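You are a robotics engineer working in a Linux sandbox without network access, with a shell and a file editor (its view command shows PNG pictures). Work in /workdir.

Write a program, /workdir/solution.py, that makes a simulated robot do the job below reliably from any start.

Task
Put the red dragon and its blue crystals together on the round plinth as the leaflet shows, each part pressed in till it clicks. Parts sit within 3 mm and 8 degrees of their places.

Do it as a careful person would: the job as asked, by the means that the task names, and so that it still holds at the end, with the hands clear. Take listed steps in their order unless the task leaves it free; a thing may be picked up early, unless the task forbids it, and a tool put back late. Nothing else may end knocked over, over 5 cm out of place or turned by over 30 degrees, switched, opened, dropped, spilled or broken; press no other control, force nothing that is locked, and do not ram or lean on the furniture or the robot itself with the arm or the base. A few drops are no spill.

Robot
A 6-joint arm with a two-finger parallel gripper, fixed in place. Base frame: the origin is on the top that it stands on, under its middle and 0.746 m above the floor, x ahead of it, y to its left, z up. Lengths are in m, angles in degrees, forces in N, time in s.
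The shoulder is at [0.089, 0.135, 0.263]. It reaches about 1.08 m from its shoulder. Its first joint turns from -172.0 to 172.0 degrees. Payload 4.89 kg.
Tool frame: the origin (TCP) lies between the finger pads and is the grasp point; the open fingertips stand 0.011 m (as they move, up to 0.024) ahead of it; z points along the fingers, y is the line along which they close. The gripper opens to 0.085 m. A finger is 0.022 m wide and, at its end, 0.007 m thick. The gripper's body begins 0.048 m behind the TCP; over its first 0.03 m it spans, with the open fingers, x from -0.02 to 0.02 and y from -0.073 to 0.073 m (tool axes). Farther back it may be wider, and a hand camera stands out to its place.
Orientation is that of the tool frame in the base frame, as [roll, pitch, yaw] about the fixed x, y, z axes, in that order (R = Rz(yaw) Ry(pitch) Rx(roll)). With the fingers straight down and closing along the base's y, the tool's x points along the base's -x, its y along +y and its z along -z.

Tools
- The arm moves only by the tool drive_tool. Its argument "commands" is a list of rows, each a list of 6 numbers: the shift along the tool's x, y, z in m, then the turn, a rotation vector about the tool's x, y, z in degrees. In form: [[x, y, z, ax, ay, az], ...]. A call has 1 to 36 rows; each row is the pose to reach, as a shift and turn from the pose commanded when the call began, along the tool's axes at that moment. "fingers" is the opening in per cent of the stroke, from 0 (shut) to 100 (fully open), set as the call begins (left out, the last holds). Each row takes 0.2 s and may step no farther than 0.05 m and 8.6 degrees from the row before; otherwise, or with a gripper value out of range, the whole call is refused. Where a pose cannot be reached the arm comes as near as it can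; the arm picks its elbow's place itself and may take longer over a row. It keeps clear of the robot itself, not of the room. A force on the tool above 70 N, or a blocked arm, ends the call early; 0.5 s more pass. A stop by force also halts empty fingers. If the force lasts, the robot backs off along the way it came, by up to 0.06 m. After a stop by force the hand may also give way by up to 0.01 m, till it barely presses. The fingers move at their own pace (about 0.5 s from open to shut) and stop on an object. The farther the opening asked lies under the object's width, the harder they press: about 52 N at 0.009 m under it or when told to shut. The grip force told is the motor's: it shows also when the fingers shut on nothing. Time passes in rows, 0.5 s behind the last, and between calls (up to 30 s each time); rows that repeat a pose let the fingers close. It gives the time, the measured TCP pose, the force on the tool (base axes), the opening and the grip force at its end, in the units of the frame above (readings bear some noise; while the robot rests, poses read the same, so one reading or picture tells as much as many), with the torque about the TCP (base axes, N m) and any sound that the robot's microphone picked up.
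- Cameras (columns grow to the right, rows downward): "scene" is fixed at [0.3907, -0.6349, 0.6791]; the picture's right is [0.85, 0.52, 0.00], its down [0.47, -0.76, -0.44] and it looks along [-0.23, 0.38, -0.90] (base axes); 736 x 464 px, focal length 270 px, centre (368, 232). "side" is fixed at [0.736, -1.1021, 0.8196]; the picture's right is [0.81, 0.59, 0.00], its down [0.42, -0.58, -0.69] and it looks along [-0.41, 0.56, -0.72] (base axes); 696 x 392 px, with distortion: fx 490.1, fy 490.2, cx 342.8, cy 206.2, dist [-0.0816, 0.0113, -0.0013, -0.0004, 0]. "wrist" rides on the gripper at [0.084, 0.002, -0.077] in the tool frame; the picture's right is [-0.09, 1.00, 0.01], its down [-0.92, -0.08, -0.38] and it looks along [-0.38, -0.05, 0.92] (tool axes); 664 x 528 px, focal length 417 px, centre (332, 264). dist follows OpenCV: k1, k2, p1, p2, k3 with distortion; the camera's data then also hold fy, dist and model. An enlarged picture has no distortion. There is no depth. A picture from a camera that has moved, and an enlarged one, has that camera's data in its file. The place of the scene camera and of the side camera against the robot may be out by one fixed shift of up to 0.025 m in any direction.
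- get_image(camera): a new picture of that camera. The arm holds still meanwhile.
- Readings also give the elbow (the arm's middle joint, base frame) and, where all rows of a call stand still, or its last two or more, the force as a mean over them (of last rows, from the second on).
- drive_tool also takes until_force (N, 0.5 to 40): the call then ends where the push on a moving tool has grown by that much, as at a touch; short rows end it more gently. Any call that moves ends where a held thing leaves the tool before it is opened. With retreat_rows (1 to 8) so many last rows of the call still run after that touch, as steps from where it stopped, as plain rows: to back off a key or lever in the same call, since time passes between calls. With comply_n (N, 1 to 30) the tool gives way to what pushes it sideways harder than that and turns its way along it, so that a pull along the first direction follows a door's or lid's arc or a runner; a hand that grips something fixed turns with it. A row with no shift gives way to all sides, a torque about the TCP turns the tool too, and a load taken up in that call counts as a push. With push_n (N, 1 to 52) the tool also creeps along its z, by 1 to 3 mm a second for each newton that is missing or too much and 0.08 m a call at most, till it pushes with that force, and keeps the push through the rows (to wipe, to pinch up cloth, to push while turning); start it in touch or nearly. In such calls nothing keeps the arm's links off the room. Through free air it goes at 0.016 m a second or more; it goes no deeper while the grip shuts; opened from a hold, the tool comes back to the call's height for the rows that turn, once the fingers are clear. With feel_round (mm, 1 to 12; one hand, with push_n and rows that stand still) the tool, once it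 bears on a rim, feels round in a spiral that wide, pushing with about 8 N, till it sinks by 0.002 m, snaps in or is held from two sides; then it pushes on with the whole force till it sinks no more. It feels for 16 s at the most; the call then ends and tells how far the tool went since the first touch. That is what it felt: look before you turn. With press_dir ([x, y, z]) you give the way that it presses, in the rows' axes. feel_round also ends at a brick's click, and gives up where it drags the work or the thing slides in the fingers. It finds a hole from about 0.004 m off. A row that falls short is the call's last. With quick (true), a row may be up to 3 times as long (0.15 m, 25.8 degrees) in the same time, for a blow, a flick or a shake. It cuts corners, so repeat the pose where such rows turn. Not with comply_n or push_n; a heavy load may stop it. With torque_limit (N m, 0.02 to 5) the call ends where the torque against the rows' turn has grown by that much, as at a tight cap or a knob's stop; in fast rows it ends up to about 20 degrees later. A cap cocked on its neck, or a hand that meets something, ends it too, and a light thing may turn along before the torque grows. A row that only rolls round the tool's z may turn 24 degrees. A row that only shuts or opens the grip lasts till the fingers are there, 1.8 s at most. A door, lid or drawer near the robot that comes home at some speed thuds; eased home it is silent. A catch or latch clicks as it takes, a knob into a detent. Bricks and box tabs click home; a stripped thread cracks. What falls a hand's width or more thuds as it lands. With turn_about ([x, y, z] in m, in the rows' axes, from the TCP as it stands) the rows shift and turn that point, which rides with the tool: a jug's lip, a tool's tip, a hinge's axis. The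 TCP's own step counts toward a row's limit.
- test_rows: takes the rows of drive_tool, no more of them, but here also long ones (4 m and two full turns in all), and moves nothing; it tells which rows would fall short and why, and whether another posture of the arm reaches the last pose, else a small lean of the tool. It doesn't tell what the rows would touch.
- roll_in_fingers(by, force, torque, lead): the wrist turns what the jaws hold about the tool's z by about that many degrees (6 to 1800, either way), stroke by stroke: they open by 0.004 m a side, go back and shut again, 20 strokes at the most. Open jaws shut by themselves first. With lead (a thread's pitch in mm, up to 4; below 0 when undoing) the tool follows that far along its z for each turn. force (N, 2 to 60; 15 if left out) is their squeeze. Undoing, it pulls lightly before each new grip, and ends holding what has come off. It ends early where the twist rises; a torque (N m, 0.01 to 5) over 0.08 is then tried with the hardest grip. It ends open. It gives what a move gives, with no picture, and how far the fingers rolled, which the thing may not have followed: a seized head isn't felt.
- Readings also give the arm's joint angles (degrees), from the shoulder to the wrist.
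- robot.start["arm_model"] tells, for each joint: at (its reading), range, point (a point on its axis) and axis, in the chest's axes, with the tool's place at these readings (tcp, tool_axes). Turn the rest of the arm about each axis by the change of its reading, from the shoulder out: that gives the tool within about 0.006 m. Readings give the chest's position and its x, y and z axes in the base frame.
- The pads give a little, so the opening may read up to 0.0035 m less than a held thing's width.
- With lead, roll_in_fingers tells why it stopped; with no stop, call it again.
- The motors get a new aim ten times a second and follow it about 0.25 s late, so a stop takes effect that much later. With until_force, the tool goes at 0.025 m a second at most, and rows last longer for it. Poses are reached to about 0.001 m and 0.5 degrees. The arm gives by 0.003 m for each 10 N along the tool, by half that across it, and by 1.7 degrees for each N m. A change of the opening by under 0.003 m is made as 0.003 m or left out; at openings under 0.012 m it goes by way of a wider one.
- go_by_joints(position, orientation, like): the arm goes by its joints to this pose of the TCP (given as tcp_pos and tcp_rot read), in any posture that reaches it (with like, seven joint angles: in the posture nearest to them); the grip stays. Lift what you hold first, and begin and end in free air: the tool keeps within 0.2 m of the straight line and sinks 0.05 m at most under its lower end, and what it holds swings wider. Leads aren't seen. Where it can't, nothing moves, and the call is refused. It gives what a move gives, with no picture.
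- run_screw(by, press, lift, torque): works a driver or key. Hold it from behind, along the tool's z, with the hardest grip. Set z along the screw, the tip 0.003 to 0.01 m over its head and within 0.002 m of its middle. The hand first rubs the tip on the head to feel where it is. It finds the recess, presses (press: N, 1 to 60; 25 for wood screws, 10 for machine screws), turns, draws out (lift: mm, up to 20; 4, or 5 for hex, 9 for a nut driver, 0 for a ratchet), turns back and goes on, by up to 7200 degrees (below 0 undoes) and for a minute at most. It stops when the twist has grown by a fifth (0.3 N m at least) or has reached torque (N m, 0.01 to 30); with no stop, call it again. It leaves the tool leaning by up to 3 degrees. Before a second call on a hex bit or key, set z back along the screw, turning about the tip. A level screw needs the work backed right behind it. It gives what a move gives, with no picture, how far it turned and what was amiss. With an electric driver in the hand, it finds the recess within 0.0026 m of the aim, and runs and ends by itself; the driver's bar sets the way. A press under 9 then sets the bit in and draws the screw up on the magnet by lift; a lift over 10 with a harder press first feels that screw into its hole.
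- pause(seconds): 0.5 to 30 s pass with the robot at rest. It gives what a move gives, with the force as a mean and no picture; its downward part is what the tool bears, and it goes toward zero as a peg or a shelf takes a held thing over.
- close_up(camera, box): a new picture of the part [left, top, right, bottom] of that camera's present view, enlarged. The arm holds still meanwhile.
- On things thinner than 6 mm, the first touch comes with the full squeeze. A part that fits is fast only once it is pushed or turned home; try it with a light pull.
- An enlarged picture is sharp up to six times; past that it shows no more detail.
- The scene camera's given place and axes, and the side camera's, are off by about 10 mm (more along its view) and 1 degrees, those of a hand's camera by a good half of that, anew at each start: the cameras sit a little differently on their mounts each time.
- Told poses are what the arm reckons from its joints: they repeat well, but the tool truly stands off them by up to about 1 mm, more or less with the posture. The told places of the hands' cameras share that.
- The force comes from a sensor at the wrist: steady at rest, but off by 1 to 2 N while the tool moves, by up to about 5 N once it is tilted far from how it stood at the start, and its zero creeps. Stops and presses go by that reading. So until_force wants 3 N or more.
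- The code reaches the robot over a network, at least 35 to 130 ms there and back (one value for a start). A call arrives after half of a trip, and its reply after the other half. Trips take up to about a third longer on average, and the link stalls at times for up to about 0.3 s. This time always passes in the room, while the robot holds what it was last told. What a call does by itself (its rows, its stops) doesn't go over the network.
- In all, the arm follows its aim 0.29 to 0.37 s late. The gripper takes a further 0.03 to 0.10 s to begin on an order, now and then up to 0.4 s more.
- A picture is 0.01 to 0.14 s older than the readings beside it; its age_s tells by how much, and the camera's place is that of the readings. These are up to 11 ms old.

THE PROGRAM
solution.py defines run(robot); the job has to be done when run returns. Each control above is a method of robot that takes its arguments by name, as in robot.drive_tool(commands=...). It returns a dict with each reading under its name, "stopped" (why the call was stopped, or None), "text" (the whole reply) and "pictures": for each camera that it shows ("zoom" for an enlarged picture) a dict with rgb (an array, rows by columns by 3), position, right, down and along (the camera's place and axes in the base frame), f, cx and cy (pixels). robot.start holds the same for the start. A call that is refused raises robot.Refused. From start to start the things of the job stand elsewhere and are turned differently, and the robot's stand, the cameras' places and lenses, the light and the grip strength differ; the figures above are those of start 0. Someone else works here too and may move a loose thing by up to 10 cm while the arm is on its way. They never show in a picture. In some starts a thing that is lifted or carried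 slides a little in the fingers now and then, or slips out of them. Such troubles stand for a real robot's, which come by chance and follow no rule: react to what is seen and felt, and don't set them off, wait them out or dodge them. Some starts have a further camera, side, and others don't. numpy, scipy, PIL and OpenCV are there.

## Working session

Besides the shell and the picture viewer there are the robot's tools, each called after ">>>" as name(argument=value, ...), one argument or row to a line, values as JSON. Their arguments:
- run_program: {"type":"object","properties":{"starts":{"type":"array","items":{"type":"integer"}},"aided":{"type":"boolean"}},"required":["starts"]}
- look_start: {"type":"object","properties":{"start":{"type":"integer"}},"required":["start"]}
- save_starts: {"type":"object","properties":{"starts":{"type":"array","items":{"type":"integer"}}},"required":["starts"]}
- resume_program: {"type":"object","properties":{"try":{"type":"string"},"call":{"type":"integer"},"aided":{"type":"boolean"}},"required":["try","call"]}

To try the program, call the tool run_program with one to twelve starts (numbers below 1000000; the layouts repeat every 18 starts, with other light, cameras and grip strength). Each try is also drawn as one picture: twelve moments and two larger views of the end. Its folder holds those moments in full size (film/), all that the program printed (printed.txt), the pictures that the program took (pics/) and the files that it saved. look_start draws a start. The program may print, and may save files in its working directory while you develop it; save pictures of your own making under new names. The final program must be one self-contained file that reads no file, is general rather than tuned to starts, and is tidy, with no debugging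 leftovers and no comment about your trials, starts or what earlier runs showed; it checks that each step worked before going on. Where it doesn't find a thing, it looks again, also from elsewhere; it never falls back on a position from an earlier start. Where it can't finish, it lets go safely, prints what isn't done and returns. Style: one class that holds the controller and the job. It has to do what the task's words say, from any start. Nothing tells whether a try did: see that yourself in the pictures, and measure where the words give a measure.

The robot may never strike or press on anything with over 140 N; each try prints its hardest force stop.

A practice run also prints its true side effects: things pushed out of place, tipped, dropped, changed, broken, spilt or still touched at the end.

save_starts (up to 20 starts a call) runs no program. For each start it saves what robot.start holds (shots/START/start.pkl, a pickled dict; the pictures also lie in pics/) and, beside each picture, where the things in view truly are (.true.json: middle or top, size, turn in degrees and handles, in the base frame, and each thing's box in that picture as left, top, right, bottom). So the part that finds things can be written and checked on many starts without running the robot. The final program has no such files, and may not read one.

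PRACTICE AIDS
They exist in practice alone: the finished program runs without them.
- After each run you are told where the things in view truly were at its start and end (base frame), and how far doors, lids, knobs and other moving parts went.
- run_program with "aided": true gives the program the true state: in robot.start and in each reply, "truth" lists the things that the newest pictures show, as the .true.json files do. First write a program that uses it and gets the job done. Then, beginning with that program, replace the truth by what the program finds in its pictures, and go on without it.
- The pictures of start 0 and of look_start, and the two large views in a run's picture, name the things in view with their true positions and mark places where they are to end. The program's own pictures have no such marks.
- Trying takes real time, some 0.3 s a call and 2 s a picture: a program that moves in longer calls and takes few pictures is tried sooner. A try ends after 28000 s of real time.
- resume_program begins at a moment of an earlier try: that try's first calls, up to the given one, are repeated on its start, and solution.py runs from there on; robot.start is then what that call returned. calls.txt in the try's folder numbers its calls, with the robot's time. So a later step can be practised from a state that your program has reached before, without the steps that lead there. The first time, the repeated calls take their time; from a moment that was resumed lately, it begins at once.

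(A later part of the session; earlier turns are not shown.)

```bash
cd /workdir && sed -n 286,605p src/z_job.py
```

```text
                    self.identify(lumps[0], names, views)
            if not self.missing():
                return

    def wide_views(self, place, count):
        views = []
        for _ in islice(self.look_round(place, 0.05, 0.38, list(self.poses.keys() - {"stand", "leaflet"})), count):
            views.append(self.look())
        return views

    def identify(self, lump, names, wide):
        """Find out from close by which part a lump is and how it lies."""
        views = self.covered(self.views_of(lump.centre, np.clip(lump.radius + 0.035, 0.07, 0.11), 2))
        lumps = blobs(views + wide, np.r_[lump.centre[:2], self.table], 0.12, names == ["crystal"])
        if len(views) < 2 or not lumps:
            return
        lump = max(lumps, key=lambda other: other.size / (0.02 + length(other.centre - lump.centre)) ** 2)

        def unlikeness(name):
            points = thinned(self.model(name).skin, 6 * MM)
            radius = np.percentile(length(points - points.mean(0)), 90)
            return (abs(np.log(len(points) / lump.size)) + 2 * abs(np.log(radius / lump.radius))
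                    + ((name in WINGS) != (lump.top > self.table + 0.085)))

        fits = {}
        for name in sorted(names, key=unlikeness):
            if name in WINGS and not fits.keys() & WINGS and self.find_racked_wing(lump, views, wide):
                return
            fits[name] = search(views, shape_of(name, self.scale), lump.centre, 0.008)
            self.log("  try", name, fits[name].share, lump.centre, lump.size, lump.radius, lump.top)  #DEV
            if fits[name].share > 0.7 and (name not in WINGS or set(WINGS) & set(names) <= fits.keys()):
                break
        name = max(fits, key=lambda name: fits[name].share)
        if fits[name].share > SURE:
            self.poses[name] = fits[name].pose
            self.on_table.append(moved(fits[name].pose, shape_of(name, self.scale).middle))

    def find_racked_wing(self, lump, views, wide):
        """A wing that stands upright, and the rack under it, which also tells the two wings apart."""
        pairs = [(name, rack) for name, rack in zip(WINGS, RACKS) if name in self.missing() and rack not in self.poses]
        upright = dict(freedom=UP, count=3, turns=Rotation.from_rotvec(np.outer(np.linspace(0, 2 * np.pi, 400), UP)))
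        for limits in (upright, {}) if pairs and lump.top > self.table + 0.07 else ():
            fits = []
            for name, rack in pairs:
                fit = search(views, shape_of(name, self.scale), lump.centre, 0.012, **limits)
                under = fit_standing(views + wide, self.model(rack).mesh,
                                     level([*fit.pose[:2, 3], self.table], heading(fit.pose[:, 0])), 1,
                                     (8, 5, 3, 2, 1, 1), (2, 2, 0.5, 3, 0.01))
                fits.append(Record(share=min(fit.share, under.share), poses={name: fit.pose, rack: under.pose}))
                self.log("  try", name, fit.share, under.share, lump.centre)  #DEV
            if best_of(fits).share > 0.5:
                self.poses.update(best_of(fits).poses)
                return True
        return False

    def seat_of(self, name):
        return self.poses["plinth"] @ shift(np.multiply(SEATS[name], self.scale * MM))

    def dragon(self, middle):
        """The plinth with what is mounted on it, as one shape."""
        seats = [inverse(self.poses["plinth"]) @ self.seat_of(name) for name in self.mounted]
        return Record(mesh=joined([self.model(name).mesh for name in ["plinth"] + self.mounted], [np.eye(4)] + seats),
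                      middle=moved(inverse(self.poses["plinth"]), middle))

    def set_plinth(self, T):
        self.poses["plinth"] = T
        self.poses.update({name: self.seat_of(name) for name in self.mounted})

    def find_plinth_again(self):
        """Search for the plinth afresh; a fit that comes out just where it stood needn't be a sure one."""
        names, before = ["plinth"] + self.mounted, self.poses["plinth"]
        centre = before[:3, 3] + 0.018 * UP
        for _ in range(3):
            spots = [spot_plinth(view, centre, 0.35) for view in self.wide_views(centre, 2)]
            centre = max(spots, key=lambda spot: spot.score).place if spots else centre
            self.set_plinth(pose(before[:3, :3], np.r_[centre[:2], self.table]))
            views = self.covered(self.views_of(centre, 0.115, 3, names), names)
            fit = fit_plinth(views, self.dragon(centre).mesh, self.poses["plinth"][:3, 3], (1,), 0.01)
            self.log("plinth again", fit.share, fit.pose[:3, 3])  #DEV
            if fit.share > (0.4 if np.less(apart(before, fit.pose), (3 * MM, 2)).all() else SURE):
                return self.set_plinth(fit.pose)
        self.set_plinth(before)
        raise Setback("the plinth wasn't found again")

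    def check_around(self, place, but):
        """Make sure with a wide picture that the things around a place, but one, still are where they were."""
        for view in self.wide_views(place, 1):
            doubted = []
            for name in self.loose(but):
                shape, T = shape_of(name, self.scale), self.poses[name]
                heart = moved(T, shape.heart)
                if within(view, project(view, heart), 15):
                    votes = vote_map(self.covered([view], [name])[0], heart, shape.radius)
                    if vote([votes], shape, T[None, :3, :3], heart[None])[0] * MM ** 2 < -0.15 * shape.areas.min():
                        doubted.append(name)
            centre = self.poses["plinth"][:3, 3]
            if within(view, project(view, centre), 20):
                fit = refine(self.covered([view], ["plinth"] + self.mounted), self.dragon(centre), self.poses["plinth"],
                             (3, 2, 1), (1, 1, 0.5, 0.1, 0.1, 0.5))
                self.log("plinth check", fit.share, "doubted", doubted)  #DEV
                if fit.share < 0.45:
                    self.find_plinth_again()
            for name in doubted:
                self.locate(name)

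    def loose(self, but):
        return [name for name in SEATS if name in self.poses and name not in self.mounted + [but]]

    def locate(self, name):
        """Look closely at how a part lies now, and search if it isn't where it was; returns the views that show it."""
        shape = shape_of(name, self.scale)
        for _ in range(3):
            if name not in self.poses:
                self.find_missing([], self.last_seen.get(name))
            if name not in self.poses:
                break
            guess = self.poses[name]
            views = self.covered(self.views_of(moved(guess, shape.middle), shape.radius + 0.012, 2, [name]), [name])
            fit = refine(views, shape, guess)
            if fit.share < 0.68 and views:
                fit = best_of([fit, search(views, shape, moved(guess, shape.heart), 0.008)])
            self.log("locate", name, fit.share, np.round(apart(guess, fit.pose), 4), "up", fit.pose[2, :3].round(2))  #DEV
            if fit.share > SURE:
                self.poses[name] = fit.pose
                return views
            self.last_seen[name] = self.poses.pop(name)[:3, 3]
        return []

    def in_seat(self, name, height):
        """Whether a part stands in its seat, less than a height from home."""
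        error = inverse(self.seat_of(name)) @ self.poses[name]
        turned = min(length(turn_of(error @ turn(UP * yaw))) for yaw in range(0, 360, 90 if name == "crystal" else 360))
        return length(error[:2, 3]) < 2.8 * MM and abs(error[2, 3]) < height and turned < 7.5

    # ------------------------------------------------------------ planning

    def free_spots(self, room, radius):
        """Up to five spots of the table with room for a part."""
        # The table top is convex, so it lies under everything between the things that stand on it.
        feet = [moved(T, self.model(name).mesh.points) for name, T in self.poses.items() if name in ("leaflet",) + RACKS]
        sides = ConvexHull(np.vstack(feet + self.on_table + [self.poses["plinth"][:3, 3]])[:, :2]).equations
        spots = level_grid(np.r_[self.poses["plinth"][:2, 3], self.table], 0.5, 0.015).reshape(-1, 3)
        spots = spots[(spots[:, :2] @ sides[:, :2].T + sides[:, 2]).max(1) < -0.4 * radius]
        free = cKDTree(thinned(room.cloud.tree.data * [1, 1, 0], 4 * MM)[:, :2]).query(spots[:, :2])[0] - radius
        for _ in range(5):
            if free.max() > 4 * MM:
                yield spots[free.argmax()]
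                free[length(spots - spots[free.argmax()]) < 0.09] = 0

    def edge_fee(self, place):
        """What it costs to put a part near the table's front edge."""
        return 8 * max(-0.32 - moved(inverse(self.poses["leaflet"]), place)[1], 0)

    def places_for(self, name, room):
        """Where a part can be put: its seat first, then free rack holes and free spots on the table.

        A wing can also lean on a rack, which lets a finger under it."""
        bulk, shape, mm, places = bulk_of(name, self.scale), shape_of(name, self.scale), self.scale * MM, []
        pegged = bulk[:, 2].min() < -MM

        def add(T, on, fee):
            depth = 0 if on == "table" else (10.5 if pegged else 6.8) * mm
            fee += self.edge_fee(T[:3, 3]) * (on != "plinth")
            places.append(Record(pose=T, on=on, depth=depth, fee=fee, left=fee + 5, misses=0, goal=on == "plinth"))

        def is_free(points):
            return np.isinf(room.cloud.tree.query(points, distance_upper_bound=6 * MM)[0]).all()

        for yaw in range(0, 360, 90 if name == "crystal" else 360):
            add(self.seat_of(name) @ turn(UP * yaw), "plinth", 8 if name == "head" else 0)
        for rack in self.racks() if pegged else ():
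            for y, yaw in product((0,) + RACK_HOLES[rack], range(0, 360, 90)):
                T = self.poses[rack] @ level([0, y * mm, RACK_TOP * mm], yaw - PEG_TURNS.get(name, 0))
                if is_free(moved(T, bulk[bulk[:, 2] > 8 * MM])):
                    add(T, rack, 1)
        spots = list(self.free_spots(room, shape.radius))
        for up in RESTS[name]:
            lying = pose(Rotation.align_vectors(UP, up)[0].as_matrix())
            for spot, yaw in product(spots, range(0, 360, 45)):
                T = lying @ shift(-shape.middle)
                add(level(spot - UP * moved(T, bulk)[:, 2].min(), yaw) @ T, "table", 0.5 if up[2] == 1 else 2)
            leaning = turn([0, -23, 0]) @ turn(-UP * heading(lying[:, 2])) @ lying
            leaning[:3, 3] = -79 * mm, -moved(leaning, shape.middle)[1], -moved(leaning, bulk)[:, 2].min()
            for rack, y, yaw in product(self.racks() if name in WINGS else (), (-35, -90, -145), (0, 180)):
                T = self.poses[rack] @ level([0, y * mm, 0], yaw) @ leaning
                if is_free(moved(T, bulk) + 0.01 * UP):
                    add(T, "table", 2)
        return places

    def plan(self, name, without=(), keep_out=None):
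        """The grasps that can begin to bring a part home, or else out of some balls, best first, and its places."""
        grasps, room = grasps_of(name, self.scale), self.room([name, *without])
        places, final = self.places_for(name, room), grasps.firm | (keep_out is not None)
        doubts = np.zeros(len(grasps.cost))
        for k in self.failures[name]:
            alike = length((grasps.pose - grasps.pose[k])[:, :3, :3].reshape(-1, 9)) < 0.8
            doubts += (grasps.hold == grasps.hold[k]) * (0.7 + 1.5 * alike) + alike
        if keep_out is not None:
            places, points = [place for place in places if not place.goal], thinned(self.model(name).skin, 0.015)
            for place in places:
                away = length(moved(place.pose, points)[:, None] - keep_out[:, :3]) - keep_out[:, 3]
                place.goal, place.fee = True, place.fee + 200 * max(0.06 - away.min(), 0)
        total = plan_moves(room, grasps, self.poses[name], places, final, doubts ** 2 / 3)
        self.log("plan", name, total.min(), total.min() < np.inf and [places[k].on for k in plan_moves.chain], without, keep_out is not None)  #DEV
        return [Record(number=k, pose=grasps.pose[k], width=grasps.width[k], final=final[k], cost=total[k])
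                for k in np.argsort(total)[:60] if total[k] < np.inf], places

    def cost_with(self, name, changes):
        """What it would cost to bring a part home if some things stood elsewhere."""
        poses = self.poses
        self.poses = poses | changes
        grasps, self.poses = self.plan(name)[0], poses
        return grasps[0].cost if grasps else 99

    def next_move(self, name):
        """The part to take next, with its grasps and places: the one named, a loose one that is in its way, or None."""
        grasps, places = self.plan(name)
        if grasps:
            return name, grasps, places
        points = np.array([self.poses[name][:3, 3], self.seat_of(name)[:3, 3]])
        near = sorted(self.loose(name), key=lambda other: length(self.poses[other][:3, 3] - points).min())
        for others in [[other] for other in near] + [near[:count] for count in range(2, len(near) + 1)]:
            for grasp in self.plan(name, others)[0][:1]:
                T = (self.poses[name] @ grasp.pose)[None]
                keep_out = np.r_[carried(T, hand_balls(OPEN))[0], arm_balls(joints_at(T))[0], np.c_[points, [0.08, 0.12]]]
                for other in others:
                    grasps, places = self.plan(other, keep_out=keep_out)
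                    if grasps:
                        return other, grasps, places
        return None

    def plan_drags(self, name):
        """Tool poses that bear on a part near its middle, each with a way to draw it, the most promising first."""
        room, T = self.room([name]), self.poses[name]
        points = moved(T, thinned(bulk_of(name, self.scale), 3 * MM))
        central = points[np.argsort(length((points - moved(T, shape_of(name, self.scale).heart))[:, :2]))[:40]]
        top = central[central[:, 2].argmax()]
        hands = np.array([turn(UP * yaw) @ turn([180, 0, 0]) @ turn([*lean, 0]) @ shift(-fingertip(0) * UP)
                          for yaw in range(0, 360, 30) for lean in product((0, -25, 25), (0, -20, 20, -40, 40))])
        hands[:, :3, 3] -= [moved(hand, min(hand_balls(0)[:, :3], key=lambda ball: hand[2, :3] @ ball)) for hand in hands]
        options = []
        for far, yaw in product((0.035, 0.09), range(0, 360, 30)):
            way = moved(turn(UP * yaw), [far, 0, 0])
            costs = np.max([hold_costs(room, shift(top + 3 * MM * UP + k * way), hands, np.zeros(len(hands)), True)
                            for k in (0, 0.5, 1)], 0)
            free = room.cloud.tree.query(points + np.linspace(0.1, 1, 10)[:, None, None] * way)[0].min(1)
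            if costs.min() < np.inf and free.min() > min(0.9 * free[0], 3 * MM) and free[-1] > 2 * MM:
                costs += (self.cost_with(name, {name: shift(way) @ T}) / 5 + 3 * np.exp(-free[-1] / 0.03)
                          + 20 * self.edge_fee(top + way) + 40 * length(top + way - self.table_middle())
                          + 30 * far * self.rng.random())
                options += [(costs[k], shift(top) @ hands[k], way) for k in np.argsort(costs)[:3] if costs[k] < np.inf]
        return [option[1:] for option in sorted(options, key=lambda option: option[0])]

    # ------------------------------------------------------------ handling a part

    def reach_for(self, name, grasps):
        """Bring the open hand up to a part, for the best grasp that the arm gets to."""
        for grasp in grasps[:2] + grasps[2::8]:
            self.failures[name].append(grasp.number)
            if self.travel(self.poses[name] @ grasp.pose @ shift(-STAND_OFF * UP), grasp.width + PLAY, 0.04):
                return grasp
        raise Setback(f"the hand doesn't get to the {name}")

    def pick(self, name, grasps):
        """Take a last look at a part from close by, close in on it and grip it."""
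        shape, T, grasp = shape_of(name, self.scale), self.poses[name], self.reach_for(name, grasps)
        self.log("grasp", grasps_of(name, self.scale).hold[grasp.number], "z", grasp.pose[:3, 2].round(2), "tilt", angle(self.tool[:3, 2], -UP).round())  #DEV
        view = self.look(moved(T, shape.middle), shape.radius + 0.005)
        fit = refine(self.covered([view], [name]), shape, T, doubt=(0.7, 0.7, 0.5, 0.7, 0.7, 0.7))
        self.log("pregrasp", fit.share, ((fit.pose - T)[:3, 3] / MM).round(1))  #DEV
        if 0 < fit.share < 0.42:
            raise Setback(f"the {name} isn't where it was")
        T = fit.pose @ grasp.pose
        if self.glide(T, 0.004, until_force=6) or apart(self.tool, T)[0] < 2.5 * MM:
            self.set_fingers(0)
            self.log("gripped", self.gap / MM, grasp.width / MM, self.force)  #DEV
            if self.gap > max(1.5 * MM, 0.75 * grasp.width - 4 * MM):
                self.held = Record(name=name, grip=inverse(fit.pose) @ self.tool, grasp=grasp)
                del self.poses[name]
                return
            self.set_fingers(grasp.width + PLAY)
        self.glide(T @ shift(-STAND_OFF * UP))
        raise Setback(f"the fingers didn't get hold of the {name}")

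    def held_pose(self):
        return self.tool @ inverse(self.held.grip)

    def pinch(self):
        """Where the fingers squeeze the held part, in its axes."""
        return moved(self.held.grip, UP * (fingertip(self.gap) - 8 * MM))

    def slid_fits(self, views, shape, pinned):
        """Fits of the held part from where it may have slid or turned to between the pads."""
        T = self.held_pose()
        for slid, far in ((0.7, 5), (4, 10), (2, 15)):
            yield refine(views, pinned, T, (8, 6, 4, 3, 2, 1.2, 0.8, 0.5), [slid] * 3 + [6] * 3)
            turns = Rotation.from_matrix(T[:3, :3]) * Rotation.from_rotvec(self.rng.normal(size=(300, 3)) * 0.25)
            yield search(views, shape, moved(T, shape.heart), 0.002, turns=turns, count=4)
            for way in np.radians(range(0, 360, 45)):
                start = shift(self.tool[:3, :3] @ [np.cos(way), 0, np.sin(way)] * far * MM) @ T
                yield refine(views, pinned, start, (4, 3, 2, 1.2, 0.8, 0.5), [2] * 3 + [6] * 3)

    def check_held(self):
        """See how the part sits in the fingers; a big change has to fit clearly better. Returns the view."""
        name, T = self.held.name, self.held_pose()
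        shape = shape_of(name, self.scale)
        pinned = Record(mesh=shape.mesh, middle=self.pinch())
        views = self.covered([self.look(moved(T, shape.middle), shape.radius + 0.012)], [name])
        near = Record(share=-1)
        for degrees in np.r_[[0 * UP], 2 * np.eye(3), -2 * np.eye(3), 4 * directions(8)]:
            if near.share < 0.86:
                other = refine(views, pinned, T @ turn(degrees, pinned.middle), (2, 2, 1.2, 0.8, 0.5), [0.7] * 3 + [3] * 3)
                near = other if other.share > near.share + 0.06 else near
        fit = near
        for other in self.slid_fits(views, shape, pinned) if near.share < 0.72 else ():
            if other.share > max(near.share + 0.1, fit.share, 0.55) and other.support > 1.2 * near.support:
                fit = other
            if fit.share > 0.8:
                break
        E = inverse(T) @ fit.pose  #DEV
```

```bash
cd /workdir && cat src/d_edges.py && cat dev/devjob.py && cat dev/post.sh dev/lg.sh && ls runs | tail -30 && du -sh /workdir
```

```text
# ---------------------------------------------------------------- fitting a mesh's edges to pictures

def redness(rgb):
    return np.log((rgb[..., 0] + 10.0) / (rgb[..., 1] + 10.0))


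def blueness(rgb):
    return np.log((rgb[..., 2] + 10.0) / (rgb[..., 0] + 10.0))


def sample(image, pixels):
    pixels = np.asarray(pixels, np.float32)
    return cv2.remap(image, pixels[..., 0], pixels[..., 1], cv2.INTER_LINEAR, borderMode=cv2.BORDER_REPLICATE)


def visible_edges(view, mesh, T, most=700):
    """Points on the edges that the mesh shows in a view, with the outward normal in the picture."""
    shown, near = render(view, mesh, T)
    patch = np.where(shown < 0, -1, mesh.patches[shown])
    inner, outer = [], []
    for step in np.eye(2, dtype=int):
        jump = abs(np.roll(near, -step, (0, 1)) - near)
        jump -= np.roll(jump, step, (0, 1)) + np.roll(jump, -step, (0, 1))
        differs = (patch != np.roll(patch, -step, (0, 1))) | (jump > 4 * MM * near * near)
        at = np.argwhere(differs[6:-6, 6:-6]) + 6
        mine = (near[tuple(at.T)] >= near[tuple((at + step).T)])[:, None]
        inner.append(np.where(mine, at, at + step))
        outer.append(np.where(mine, at + step, at))
    inner, outer = np.concatenate(inner), np.concatenate(outer)
    chosen = np.random.default_rng(0).permutation(len(inner))[:2 * most]
    inner, outer, spacing = inner[chosen], outer[chosen], max(len(inner) / (2 * most), 1)
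    within, beyond, depth = patch[tuple(inner.T)], patch[tuple(outer.T)], 1 / near[tuple(inner.T)]
    window = np.argwhere(np.ones((7, 7))) - 3
    window = window[length(window) < 3.7]
    around = tuple((inner[:, None] + window).transpose(2, 0, 1))
    farther = near[around] < (1 / depth + near[tuple(outer.T)])[:, None] / 2
    inside = (patch[around] == within[:, None]) & ~(farther & (within == beyond)[:, None])
    outside = (patch[around] == beyond[:, None]) & ~inside
    normal = (outside * 1.0 - inside) @ window
    ground = np.where(np.isin(view.colours[tuple(outer.T)], (RED, SKIN)), RED, NOTHING)
    colour = np.c_[mesh.colours[within], np.where(beyond < 0, ground, mesh.colours[beyond])]
    keep = (length(normal) > 42) & ((unit(normal) * (outer - inner)).sum(1) > 0.7) & (colour != VAGUE).all(1)
    keep &= ~(view.cover[around] * (depth[:, None] - 2 * MM) > 1).any(1)
    points = view.pose[:3, 3] + rays(view, (inner + outer)[:, ::-1] / 2) * depth[:, None]
    return Record(points=moved(np.linalg.inv(T), points)[keep], normals=unit(normal)[keep, ::-1], colours=colour[keep],
                  pixel=np.median(np.r_[depth, 0.3]) / view.f, spacing=spacing)


def match_edges(view, edges, pixels, reach):
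    """Where the picture has each edge, searched along its normal, and how sure that is (0 to 1)."""
    half = int(reach) + 5
    steps = np.arange(-half, half + 1)
    line = pixels[:, None] + edges.normals[:, None] * steps[:, None]
    along = (edges.normals[:, ::-1] * [1, -1])[:, None]
    profile = sum(sample(view.rgb, line + along * k) for k in (-1.5, 0, 1.5)) / 3
    slope = length(ndimage.gaussian_filter1d(profile, 1.0, 1, order=1))

    def fall(feature):
        return -5 * ndimage.gaussian_filter1d(feature, 2.0, 1, order=1)

    score = slope / (slope + 5)
    for colour, feature in ((RED, redness(profile) / 0.2), (BLUE, blueness(profile) / 0.3),
                            (HOLE, -np.log(profile.sum(2) + 20) / 0.1)):
        side = (edges.colours == colour) @ [1, -1]
        if colour == RED:
            side = side * ~np.isin(edges.colours, (SKIN, HOLE)).any(1)
        score *= np.where(side[:, None] == 0, 1, np.clip(fall(feature) * side[:, None], 0.03, 1))
    peak = (slope >= np.roll(slope, 1, 1)) & (slope > np.roll(slope, -1, 1)) & (abs(steps) <= reach + 1)
    best = (score * peak / (1 + (steps / reach) ** 2)).argmax(1).clip(1, 2 * half - 1)
    row = np.arange(len(best))
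    a, b, c = (slope[row, best + k] for k in (-1, 0, 1))
    offset = steps[best] + np.clip(0.5 * (c - a) / np.maximum(2 * b - a - c, 1e-6), -1, 1)
    return pixels + edges.normals * offset[:, None], np.clip((score * peak)[row, best] * 2.2 - 0.3, 0, 1)


def fit_edges(views, mesh, placed, doubt, reaches):
    """Refine the unknowns x of placed(x, k), the mesh's transform into the axes of view k.

    doubt holds each unknown's standard deviation about zero, reaches the search widths in mm.
    Returns x, and the share and the length in pixels of the edges that are where they should be."""
    x, prior = np.zeros(len(doubt)), np.diag(1.0 / np.square(doubt))
    for stage, reach in enumerate(reaches):
        if stage % 2 == 0:
            edges = [visible_edges(view, mesh, view.pose @ placed(x, k)) for k, view in enumerate(views)]
        terms = []
        for k, (view, edge) in enumerate(zip(views, edges)):
            if len(edge.points) < 20:
                continue
            pixels = np.array([to_pixels(view, moved(placed(x + d, k), edge.points))
                               for d in np.eye(len(x) + 1, len(x), -1) * 1e-3])
            width = max(2.5, reach * MM / edge.pixel)
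            found, sure = match_edges(view, edge, pixels[0], width)
            terms.append((((pixels[1:] - pixels[0]) * edge.normals).sum(2).T / 1e-3,
                          ((found - pixels[0]) * edge.normals).sum(1), sure,
                          *np.outer([width, max(1.0, 0.3 * MM / edge.pixel), edge.spacing], np.ones(len(sure)))))
        if not terms:
            return x, 0.0, 0.0
        slopes, misses, sure, width, close, spacing = map(np.concatenate, zip(*terms))
        step = np.zeros(len(x))
        for softness in (0.6, 0.4, 0.25, 0.25):
            weight = 0.1 * sure / (1 + ((misses - slopes @ step) / (softness * width)) ** 2) / close ** 2
            normal = slopes.T @ (slopes * weight[:, None]) + prior
            step = np.linalg.solve(normal, slopes.T @ (weight * misses) - prior @ x)
        x = x + step
    matched = (sure > 0.15) & (abs(misses - slopes @ step) < close)
    return x, matched.mean(), matched @ spacing


def refine(views, shape, T, reaches=(3, 2, 1.2, 0.8, 0.5), doubt=(10, 10, 10, 20, 20, 20)):
    """The pose near T at which a shape's edges fit the views best."""
    cameras = [inverse(view.pose) for view in views]
    x, share, support = fit_edges(
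        views, shape.mesh,
        lambda x, k: shift(np.r_[x[6 + 2 * k:][:2], 0] * MM) @ cameras[k] @ nudged(T, x, shape.middle),
        np.r_[doubt, np.repeat([view.doubt for view in views], 2)], reaches)
    return Record(pose=nudged(T, x, shape.middle), share=share, support=support)
from data import *
import traceback
class Dbg(DragonBuilder):
    n=0; tag=''
    def read(s,r):
        s.t=r.get('t'); s.reply=r; super().read(r)
    def log(s,*a):
        print(f'[{s.t:.0f}s p{s.n}]',' '.join(' '.join(str(np.round(x,3) if isinstance(x,np.ndarray) else round(float(x),2) if isinstance(x,(float,np.floating)) else x) for x in a).split()),flush=True)
    def note(s,r,o):
        why=r['stopped'] or ' '.join(l for l in r['text'].split('\n') if 'out of reach' in l)
        if why and o.get('until_force',10)>=10: s.log('stopped',r['tcp_pos'],r['tcp_rot'],r['wrist_force'],r['moment'],str(why)[:200])
        for l in r['text'].split('\n'):
            if 'heard' in l: s.log(l,r['wrist_force'])
    def keep(s,v):
        tr=getattr(s.robot,'truth',None) or []; old=s.__dict__.setdefault('tr',{})
        for t in tr:
            n=t['name']; c=np.array(t['centre']); L=old.setdefault(n,[])
            if not s.held and all(length(c-x)>0.004 for x in L[-(2 if 'wing' in n else 1):]):
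                if len(L)>=(2 if 'wing' in n else 1) and not ('wing' in n and any(length(c-x)<0.004 for x in L)): s.log('TRUE',n,L[-1],'->',c,t['yaw'],t.get('tilt'))
                L.append(c)
        v.truth=tr
        os.makedirs('views',exist_ok=True); s.n+=1; v.n=s.n
        pickle.dump(dict(vars(v),rgb=v.rgb.astype(np.uint8),cover=None,colours=None,tag=s.tag,state=s.state()),open(f'views/{s.n:03d}.pkl','wb'))
    def state(s): return {k:v for k,v in vars(s).items() if k not in('robot','lens','reply','log')}
def loadview(folder,n,state=None):
    v=Record(**pickle.load(open(f'/workdir/runs/{folder}/views/{n:03d}.pkl','rb'))); st=state or v.state
    v.rgb=v.rgb.astype(np.float32)*(st['white'][v.kind] if isinstance(st['white'],dict) else st['white']); v.pose=nudged(v.told,st['camera_error'])
    v.cover=render(v,hand_mesh(v.gap,slice(5)),v.tool)[1].astype(np.float32); v.colours=(v.cover<0)*0; return v
def offline(state):
    d=Dbg.__new__(Dbg); d.rng=np.random.default_rng(3); d.__dict__.update(state); return d
def startno(): return int(os.getcwd().split('start')[-1])
NM={'wing':'right wing','wing2':'left wing'}
def from_db(s):
    D=db(); d=Dbg.__new__(Dbg); d.rng=np.random.default_rng(3); d.t=0; d.scale=D[s,'cal'][1]; d.table=D[s,'plinth'][2,3]; d.sizes={'stand':1.0}; d.mounted=[]; d.held=None; d.failures={n:[] for n in SEATS}; d.gap=0.085
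    d.poses={'stand':np.eye(4),**{NM.get(n,n):D[s,n] for n in ['plinth','crystal','body','tail','wing','wing2','neck','head'] if (s,n) in D}}
    yaw=heading(d.poses['left wing'][:3,3]-d.poses['right wing'][:3,3])
    for w,r in zip(WINGS,RACKS): d.poses[r]=level([*d.poses[w][:2,3],d.table],yaw)
    t=tru(s).get('leaflet')
    d.poses['leaflet'],d.sizes['leaflet']=D[s,'leaflet'] if (s,'leaflet') in D else (level(t['centre'][:2]+[d.table],t['yaw']),t['size'][0]/.424) if t else (d.poses[RACKS[0]]@shift([.19,.25,0]),1.0)
    d.footprints=np.array([d.poses[n][:3,3] for n in SEATS if n in d.poses]); return d
class Count:
    def __init__(s,r): s.r=r; s.calls=0; s.truth=None; s.start=r.start; s.Refused=r.Refused
    def __getattr__(s,k):
        def f(**kw):
            s.calls+=1; r=getattr(s.r,k)(**kw); s.truth=r.get('truth'); return r
        return f
def _cp(s,name):
    pickle.dump(dict(s.state(),lens=s.lens),open(f'state_{name.replace(" ","_")}.pkl','wb')); s.log('=== checkpoint',name,'call',s.robot.calls); s.tag=name
    if name==getattr(s,'stop_at',None): raise RuntimeError('dev stop')
Dbg.checkpoint=_cp
def loadstate(folder,name):
    d=offline(pickle.load(open(f'/workdir/runs/{folder}/state_{name.replace(" ","_")}.pkl','rb'))); d.stop_at=None; d.pressed=[]; d.clicks=len(d.mounted); return d
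def resumed(robot,folder,name):
    d=loadstate(folder,name); d.robot=Count(robot); d.read(robot.start); return d
#!/bin/bash
# usage: post.sh 053 : summary of a run's logs, and removal of its pics
cd /workdir; for d in runs/$1_*; do echo "== ${d##*start}"; grep -E "SETBACK|stopped|no click|no route|plinth again|thud|pop|\] drag|leaflet 0\.[0-6]|\] plinth [0-9] 0\.[0-7]|Error" $d/log.txt | sed 's/stopped \[.*\] stopped/stopped/; s/; the commanded.*//' | cut -c1-150 | head -${2:-14}; rm -rf $d/pics; done; du -sh runs
#!/bin/bash
# compact log: press lines are summarised
python3 - "$@" <<'PY'
import sys,re,numpy as np
pat=sys.argv[2] if len(sys.argv)>2 else '.'
P=[]
def flush():
    global P
    if P:
        a=np.array([[float(x) for x in re.findall(r'-?\d+\.?\d*',l.split('press')[1])] for l in P])
        l=f"    press n{len(a)} strokes {int(121-a[-1,0])//3} h {a[0,3]}->{a[-1,3]} xy {a[-1,1:3]} maxlat {np.hypot(a[:,4],a[:,5]).max():.1f} maxz {a[:,6].max()}"
        if re.search(pat,l): print(l)
    P=[]
for l in open(f'/workdir/runs/{sys.argv[1]}/log.txt'):
    if '] press ' in l: P.append(l); continue
    if 'heard' not in l: flush()
    if re.search(pat,l): print(l.rstrip()[:170])
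flush()
PY
050_start304
050_start305
050_start306
050_start307
050_start308
050_start309
052_start210
052_start301
052_start304
052_start305
052_start309
052_start310
052_start311
052_start312
052_start313
052_start314
052_start315
052_start317
053_start308
053_start310
053_start311
053_start312
053_start313
053_start314
053_start315
053_start316
053_start317
053_start318
053_start319
053_start320
2.9G	/workdir
```

```bash
cd /workdir && dev/lg.sh 053_start313 | sed -n '/checkpoint left wing/,/checkpoint neck/p' | head -150; du -sh /workdir/* /workdir/dev/* | sort -h | tail -8
```

```text
[666s p91] === checkpoint left wing call 445
[670s p92] plinth check 0.82 doubted []
[678s p94] locate left wing 0.86 [0. 0.078] up [-0.04 -0.01 1. ]
[678s p94] plan left wing 2.18 ['plinth'] () False
[686s p94] grasp 0 z [-0. 0. -1.] tilt 2.0
[686s p95] pregrasp 0.91 [ 0. -0.2 0.2]
[690s p95] gripped 12.4 11.77 [-0.9 -1.5 0. ]
[692s p96] in hand 0.73 [-2.4 0. 5.4] [ 2.5 -5.5 23.3] gap 12.4
[703s p96] carried to plinth 0.07 up [-0. 0. 1.] tilt 6.0
[705s p97] in hand 0.77 [ 0.2 0.2 -0.1] [ 0.2 0.2 -0. ] gap 12.4
[705s p97] aim 0.6 [ 0. 0. -0.4] -0.55
    press n22 strokes 11 h 15.0->11.7 xy [ 4.5 -1.1] maxlat 6.9 maxz 16.5
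[741s p98] in hand 0.71 [-3.5 1.9 1. ] [ 3.3 6.9 -0.7] gap 12.4
[750s p98] carried to plinth 6.07 up [ 0. -0. 1.] tilt 5.0
[752s p99] in hand 0.75 [-0.8 0.4 0.5] [1.2 2.2 0.5] gap 12.4
[752s p99] aim 0.59 [ 0.1 0. -0.7] -0.58
    press n26 strokes 14 h 14.9->11.3 xy [ 4.  -0.9] maxlat 4.1 maxz 12.8
[790s p100] in hand 0.67 [-2.3 1.1 0.4] [ 2.1 3.8 -0.3] gap 12.4
[799s p100] carried to plinth 12.08 up [ 0. -0. 1.] tilt 11.0
[800s p101] in hand 0.65 [-0.9 0.7 0.5] [ 0.9 2.2 -0.7] gap 12.4
[800s p101] aim 0.73 [-0.1 -0.2 -0.8] -0.59
    press n25 strokes 12 h 13.5->10.4 xy [ 4.8 -0.8] maxlat 4.8 maxz 10.0
[844s p102] in hand 0.65 [-0.9 -0.2 -0.3] [0.3 0.7 1.7] gap 12.4
[859s p102] carried to left rack 15.25 up [0. 0. 1.] tilt 14.0
[860s p103] in hand 0.69 [-1. 0.7 0.9] [ 1.2 3.2 -1.5] gap 12.4
[860s p103] aim 0.93 [ 0.9 0. -0.5] -0.09
    press n31 strokes 22 h 11.4->8.4 xy [ 3.9 -1.8] maxlat 6.0 maxz 11.2
[911s p104] in hand 0.73 [-0.2 -0.1 0.4] [-1.7 2. -1.1] gap 12.0
[916s p104] carried to left rack 18.27 up [0. 0. 1.] tilt 18.0
[918s p105] in hand 0.71 [ 0.5 -0.3 -0.1] [-0.3 -0.8 -0.6] gap 12.0
[918s p105] aim 0.91 [ 0.7 -0.4 -0.3] -0.05
    press n55 strokes 40 h 12.1->9.3 xy [ 1.9 -1. ] maxlat 7.8 maxz 10.7
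[1000s p106] in hand 0.71 [-0.9 0.5 0.9] [ 0.8 3.1 -1.1] gap 12.4
[1011s p106] carried to left rack 21.28 up [0. 0. 1.] tilt 20.0
[1012s p107] in hand 0.81 [ 2.2 -1.1 -3.4] [ 3.5 9.8 -3.6] gap 12.4
[1012s p107] aim 0.91 [-0.1 -0.9 -0. ] -0.01
[1017s p108] in hand 0.83 [-0.3 0.3 -0.1] [ 0.1 0.6 -1.1] gap 12.4
[1023s p108] carried to left rack 21.5 up [0. 0. 1.] tilt 31.0
[1025s p109] in hand 0.75 [-0.7 -0.2 0.4] [ 0.4 1.4 -0.9] gap 12.0
[1025s p109] aim 0.88 [-0.3 -0.3 0.1] -0.0
    press n51 strokes 40 h 9.3->3.4 xy [ 2.1 -1. ] maxlat 8.0 maxz 10.3
[1099s p110] in hand 0.74 [0.2 0.6 0.3] [ 0.7 -0.1 -0.6] gap 12.0
[1099s p110] in hole [ 2.1 -0.3 3.4] [ 0.5 -1. -1.2]
[1107s p110] TRUE dragon wing [ 0.417 -0.365 0.117] -> [ 0.518 -0.569 0.058] -140.0 3
[1107s p111] plinth check 0.79 doubted []
[1116s p113] locate left wing 0.76 [0.002 3.958] up [-0.05 0.02 1. ]
[1116s p113] plan left wing 2.18 ['plinth'] () False
[1123s p113] grasp 0 z [-0. 0. -1.] tilt 3.0
[1123s p114] pregrasp 0.9 [ 0. -0.1 0.2]
[1127s p114] gripped 12.4 11.77 [-1.8 1.7 1. ]
[1129s p115] in hand 0.64 [-3.7 -0.4 7.3] [ 0.2 -1.4 6.7] gap 12.4
[1142s p115] carried to plinth 0.07 up [-0. 0. 1.] tilt 2.0
[1143s p116] in hand 0.7 [-0.5 1.1 -0.2] [1.2 0.3 0.3] gap 12.4
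[1143s p116] aim 0.59 [ 0.1 -0.1 -0.2] -0.45
    press n17 strokes 8 h 16.1->15.6 xy [ 4.2 -0.2] maxlat 4.9 maxz 5.3
[1174s p117] in hand 0.69 [-1.9 0.5 -0.2] [0.8 2. 0.5] gap 12.4
[1180s p117] carried to plinth 6.07 up [ 0. -0. 1.] tilt 3.0
[1182s p118] in hand 0.62 [-0.8 0.4 0.3] [0.5 1.9 0.3] gap 12.4
[1182s p118] aim 0.61 [ 0. 0.3 -0.4] -0.47
    press n16 strokes 7 h 15.7->14.4 xy [ 5.  -0.4] maxlat 4.8 maxz 6.0
[1214s p119] in hand 0.65 [-1.7 0.2 0.2] [0.7 2.8 0.9] gap 12.4
[1222s p119] carried to plinth 12.08 up [ 0. -0. 1.] tilt 7.0
[1224s p120] in hand 0.62 [-0.6 0.4 0.6] [ 0.4 2. -0.1] gap 12.4
[1224s p120] aim 0.62 [ 0.2 0.1 -0.4] -0.58
    press n11 strokes 1 h 14.5->10.1 xy [4.4 0.4] maxlat 3.9 maxz 3.9
[1248s p121] in hand 0.55 [-0.4 -0.6 -0.1] [-0.6 0.7 0.9] gap 12.4
[1260s p121] carried to left rack 15.24 up [0. 0. 1.] tilt 9.0
[1262s p122] in hand 0.65 [ 0.5 -0.3 -0.1] [-0.1 -0.6 0.6] gap 12.4
[1262s p122] aim 1.0 [ 0.9 0.1 -0.5] 0.0
    press n26 strokes 15 h 12.7->9.2 xy [ 4.5 -1.1] maxlat 4.9 maxz 10.4
[1304s p123] in hand 0.66 [-0.2 0.1 0.1] [0.6 1.1 0.3] gap 12.4
[1315s p123] carried to left rack 18.24 up [0. 0. 1.] tilt 9.0
[1316s p124] in hand 0.68 [ 0.4 -0.2 0.1] [0. 0.1 0.6] gap 12.4
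[1316s p124] aim 0.79 [ 0.5 -0.1 -0.5] 0.09
    press n52 strokes 40 h 13.0->10.9 xy [ 2.2 -1. ] maxlat 6.6 maxz 11.7
[1396s p125] in hand 0.75 [-2.2 0.7 1. ] [-0.1 5.7 -1.1] gap 12.0
[1402s p125] carried to left rack 21.26 up [0. 0. 1.] tilt 15.0
[1403s p126] in hand 0.76 [-1. 0.6 0.1] [2.4 1.8 1.1] gap 12.0
[1403s p126] aim 0.86 [-0. -0.7 -0.2] -0.02
    press n25 strokes 14 h 13.3->9.0 xy [4. 0.] maxlat 6.5 maxz 9.0
[1440s p127] in hand 0.63 [-0.7 -0.3 0.3] [-0.4 1.5 0.9] gap 12.4
[1451s p127] carried to left rack 24.27 up [0. 0. 1.] tilt 19.0
[1452s p128] in hand 0.65 [-0.7 0.1 0.4] [0.5 1.7 0.8] gap 12.4
[1452s p128] aim 0.88 [ 0.4 -0.4 -0. ] -0.03
    press n30 strokes 21 h 11.8->8.9 xy [ 3.7 -1.8] maxlat 6.5 maxz 10.5
[1515s p128] SETBACK the left wing didn't go into its hole
[1518s p128] TRUE dragon wing [ 0.518 -0.569 0.058] -> [ 0.494 -0.571 0.015] -154.0 89
[1518s p129] plinth check 0.77 doubted []
[1526s p131] locate left wing 0.78 [ 0.051 89.149] up [-0.2 0.98 0.03]
[1526s p131] plan left wing 32.51 ['table', 'left rack', 'plinth'] () False
[1537s p131] grasp 2 z [ 0. -0.97 -0.26] tilt 17.0
[1537s p132] pregrasp 0.84 [-0.1 -0.2 0.3]
[1542s p132] gripped 14.8 14.48 [-0.5 0.2 0.8]
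[1543s p133] in hand 0.81 [-0.1 -0.1 0.1] [-0.5 -0.1 -0. ] gap 14.8
[1548s p133] stopped [0.3958, -0.5821, 0.0589] [169.0, -5.4, -23.4] [-0.4, -0.2, -0.1] [0.01, -0.04, -0.03] stopped in row 8: the held thing left the tool; the commanded 
[1550s p133] SETBACK the left wing slipped out of the fingers
[1553s p133] TRUE dragon wing [ 0.417 -0.365 0.117] -> [ 0.456 -0.55 0.004] 81.0 68
[1566s p137] try left wing 0.75 [ 0.458 -0.576 0.014] 137 0.05 0.04
[1578s p139] locate left wing 0.73 [0. 0.116] up [-0.3 0.87 0.39]
[1578s p139] plan left wing inf False () False
[1578s p139] plan left wing inf False ['neck'] False
[1578s p139] plan left wing inf False ['head'] False
[1578s p139] plan left wing inf False ['neck', 'head'] False
[1578s p139] plan left wing 23.83 ['right rack', 'plinth'] () False
[1578s p139] plan left wing 14.15 ['left rack', 'plinth'] () False
[1593s p139] drag [-0.03 -0.018 0. ] touch 2.65 [-0.3 0. 0.8] tilt 0.0
[1598s p139] dragged [-29.005 -17.759 -11.946] [2.7 1.2 7. ]
[1602s p139] TRUE dragon wing [ 0.456 -0.55 0.004] -> [ 0.436 -0.554 -0.006] 84.0 90
[1602s p140] plinth check 0.85 doubted []
[1609s p142] locate left wing 0.73 [ 0.017 24.889] up [-0.16 0.99 -0. ]
[1609s p142] plan left wing 32.89 ['table', 'left rack', 'plinth'] () False
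[1619s p142] grasp 2 z [ 0. -0.97 -0.26] tilt 18.0
[1619s p143] pregrasp 0.72 [ 0.1 -0.1 -0.3]
[1623s p143] gripped 15.2 14.48 [ 1.1 -0.2 -0.3]
[1625s p144] in hand 0.87 [0.6 0.4 0.2] [-0.3 -0.8 -0.5] gap 15.2
[1630s p144] carried to table 21.2 up [-0.15 0.91 0.39] tilt 11.0
[1632s p145] in hand 0.81 [ 0.4 -0.5 -0.2] [ 2. -0.3 1.8] gap 14.8
    press n4 strokes 0 h -0.4->-0.3 xy [-0.6  0.1] maxlat 2.6 maxz 0.5
[1646s p145] TRUE dragon wing [ 0.417 -0.365 0.117] -> [ 0.434 -0.596 0.01 ] 36.0 67
[1646s p146] plinth check 0.77 doubted []
[1654s p148] locate left wing 0.76 [0.001 0.811] up [-0.16 0.91 0.39]
[1654s p148] plan left wing 14.52 ['left rack', 'plinth'] () False
[1664s p148] grasp 8 z [ 0.58 -0.41 -0.7 ] tilt 43.0
[1664s p149] pregrasp 0.95 [-0.2 -0. 0.2]
[1668s p149] gripped 13.2 11.77 [-1.7 2.6 5.5]
[1670s p150] in hand 0.94 [-0.2 1.3 0.1] [-1. 0.4 -7.7] gap 11.6
[1678s p150] carried to left rack 10.23 up [0. 0. 1.] tilt 45.0
[1679s p151] in hand 0.95 [ 0.1 0.6 -0. ] [-0. -0.1 -0.5] gap 11.6
[1679s p151] aim 0.99 [ 0.1 -0.5 -0. ] 0.08
    press n14 strokes 0 h 8.4->0.1 xy [-0.7  0.1] maxlat 2.5 maxz 10.4
[1697s p152] in hand 0.95 [-0.1 0. 0.1] [-0.1 0.6 -0.2] gap 11.6
[1697s p152] in hole [-0.7 0.2 0.3] [-0.3 0.5 -0.2]
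[1704s p152] TRUE dragon wing [ 0.434 -0.596 0.01 ] -> [ 0.528 -0.557 0.056] 40.0 1
[1704s p153] plinth check 0.79 doubted []
[1712s p155] locate left wing 0.83 [0.001 1.965] up [-0.03 -0.02 1. ]
[1712s p155] plan left wing 5.59 ['plinth'] () False
[1725s p155] grasp 0 z [-0. 0. -1.] tilt 2.0
[1725s p156] pregrasp 0.92 [ 0.2 -0.2 0.5]
[1729s p156] gripped 12.4 11.77 [ 2.2 -2.3 -0.3]
[1731s p157] in hand 0.84 [-0. -0. 0.6] [-0.3 0.4 1.3] gap 12.4
[1740s p157] carried to plinth 0.08 up [-0. 0. 1.] tilt 0.0
[1741s p158] in hand 0.73 [-0.3 0.2 0.1] [0.3 0.2 0.7] gap 12.4
[1741s p158] aim 0.7 [ 0.1 -0. -0. ] -0.1
[1751s p158] heard: snap [-0.1, 0.1, 14.2]
    press n6 strokes 0 h 1.2->-0.1 xy [ 0.5 -0.4] maxlat 2.1 maxz 14.5
[1764s p158] TRUE dragon wing [ 0.417 -0.365 0.117] -> [ 0.472 -0.471 0.117] -62.0 0
[1768s p160] locate left wing 0.84 [0.001 2.412] up [-0.01 -0.01 1. ]
[1768s p160] plinth after 0.71 [-0. 0.1 0.1]
[1768s p160] SEATED left wing 5 [-0.2 0.1 -0.1] [-0.4 0.8 -2.2]
[1768s p160] === checkpoint neck call 1198
4.0K	/workdir/solution.py
8.0K	/workdir/__pycache__
136K	/workdir/src
1.2M	/workdir/start0
1.6M	/workdir/dev
23M	/workdir/v
107M	/workdir/shots
2.8G	/workdir/runs
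```

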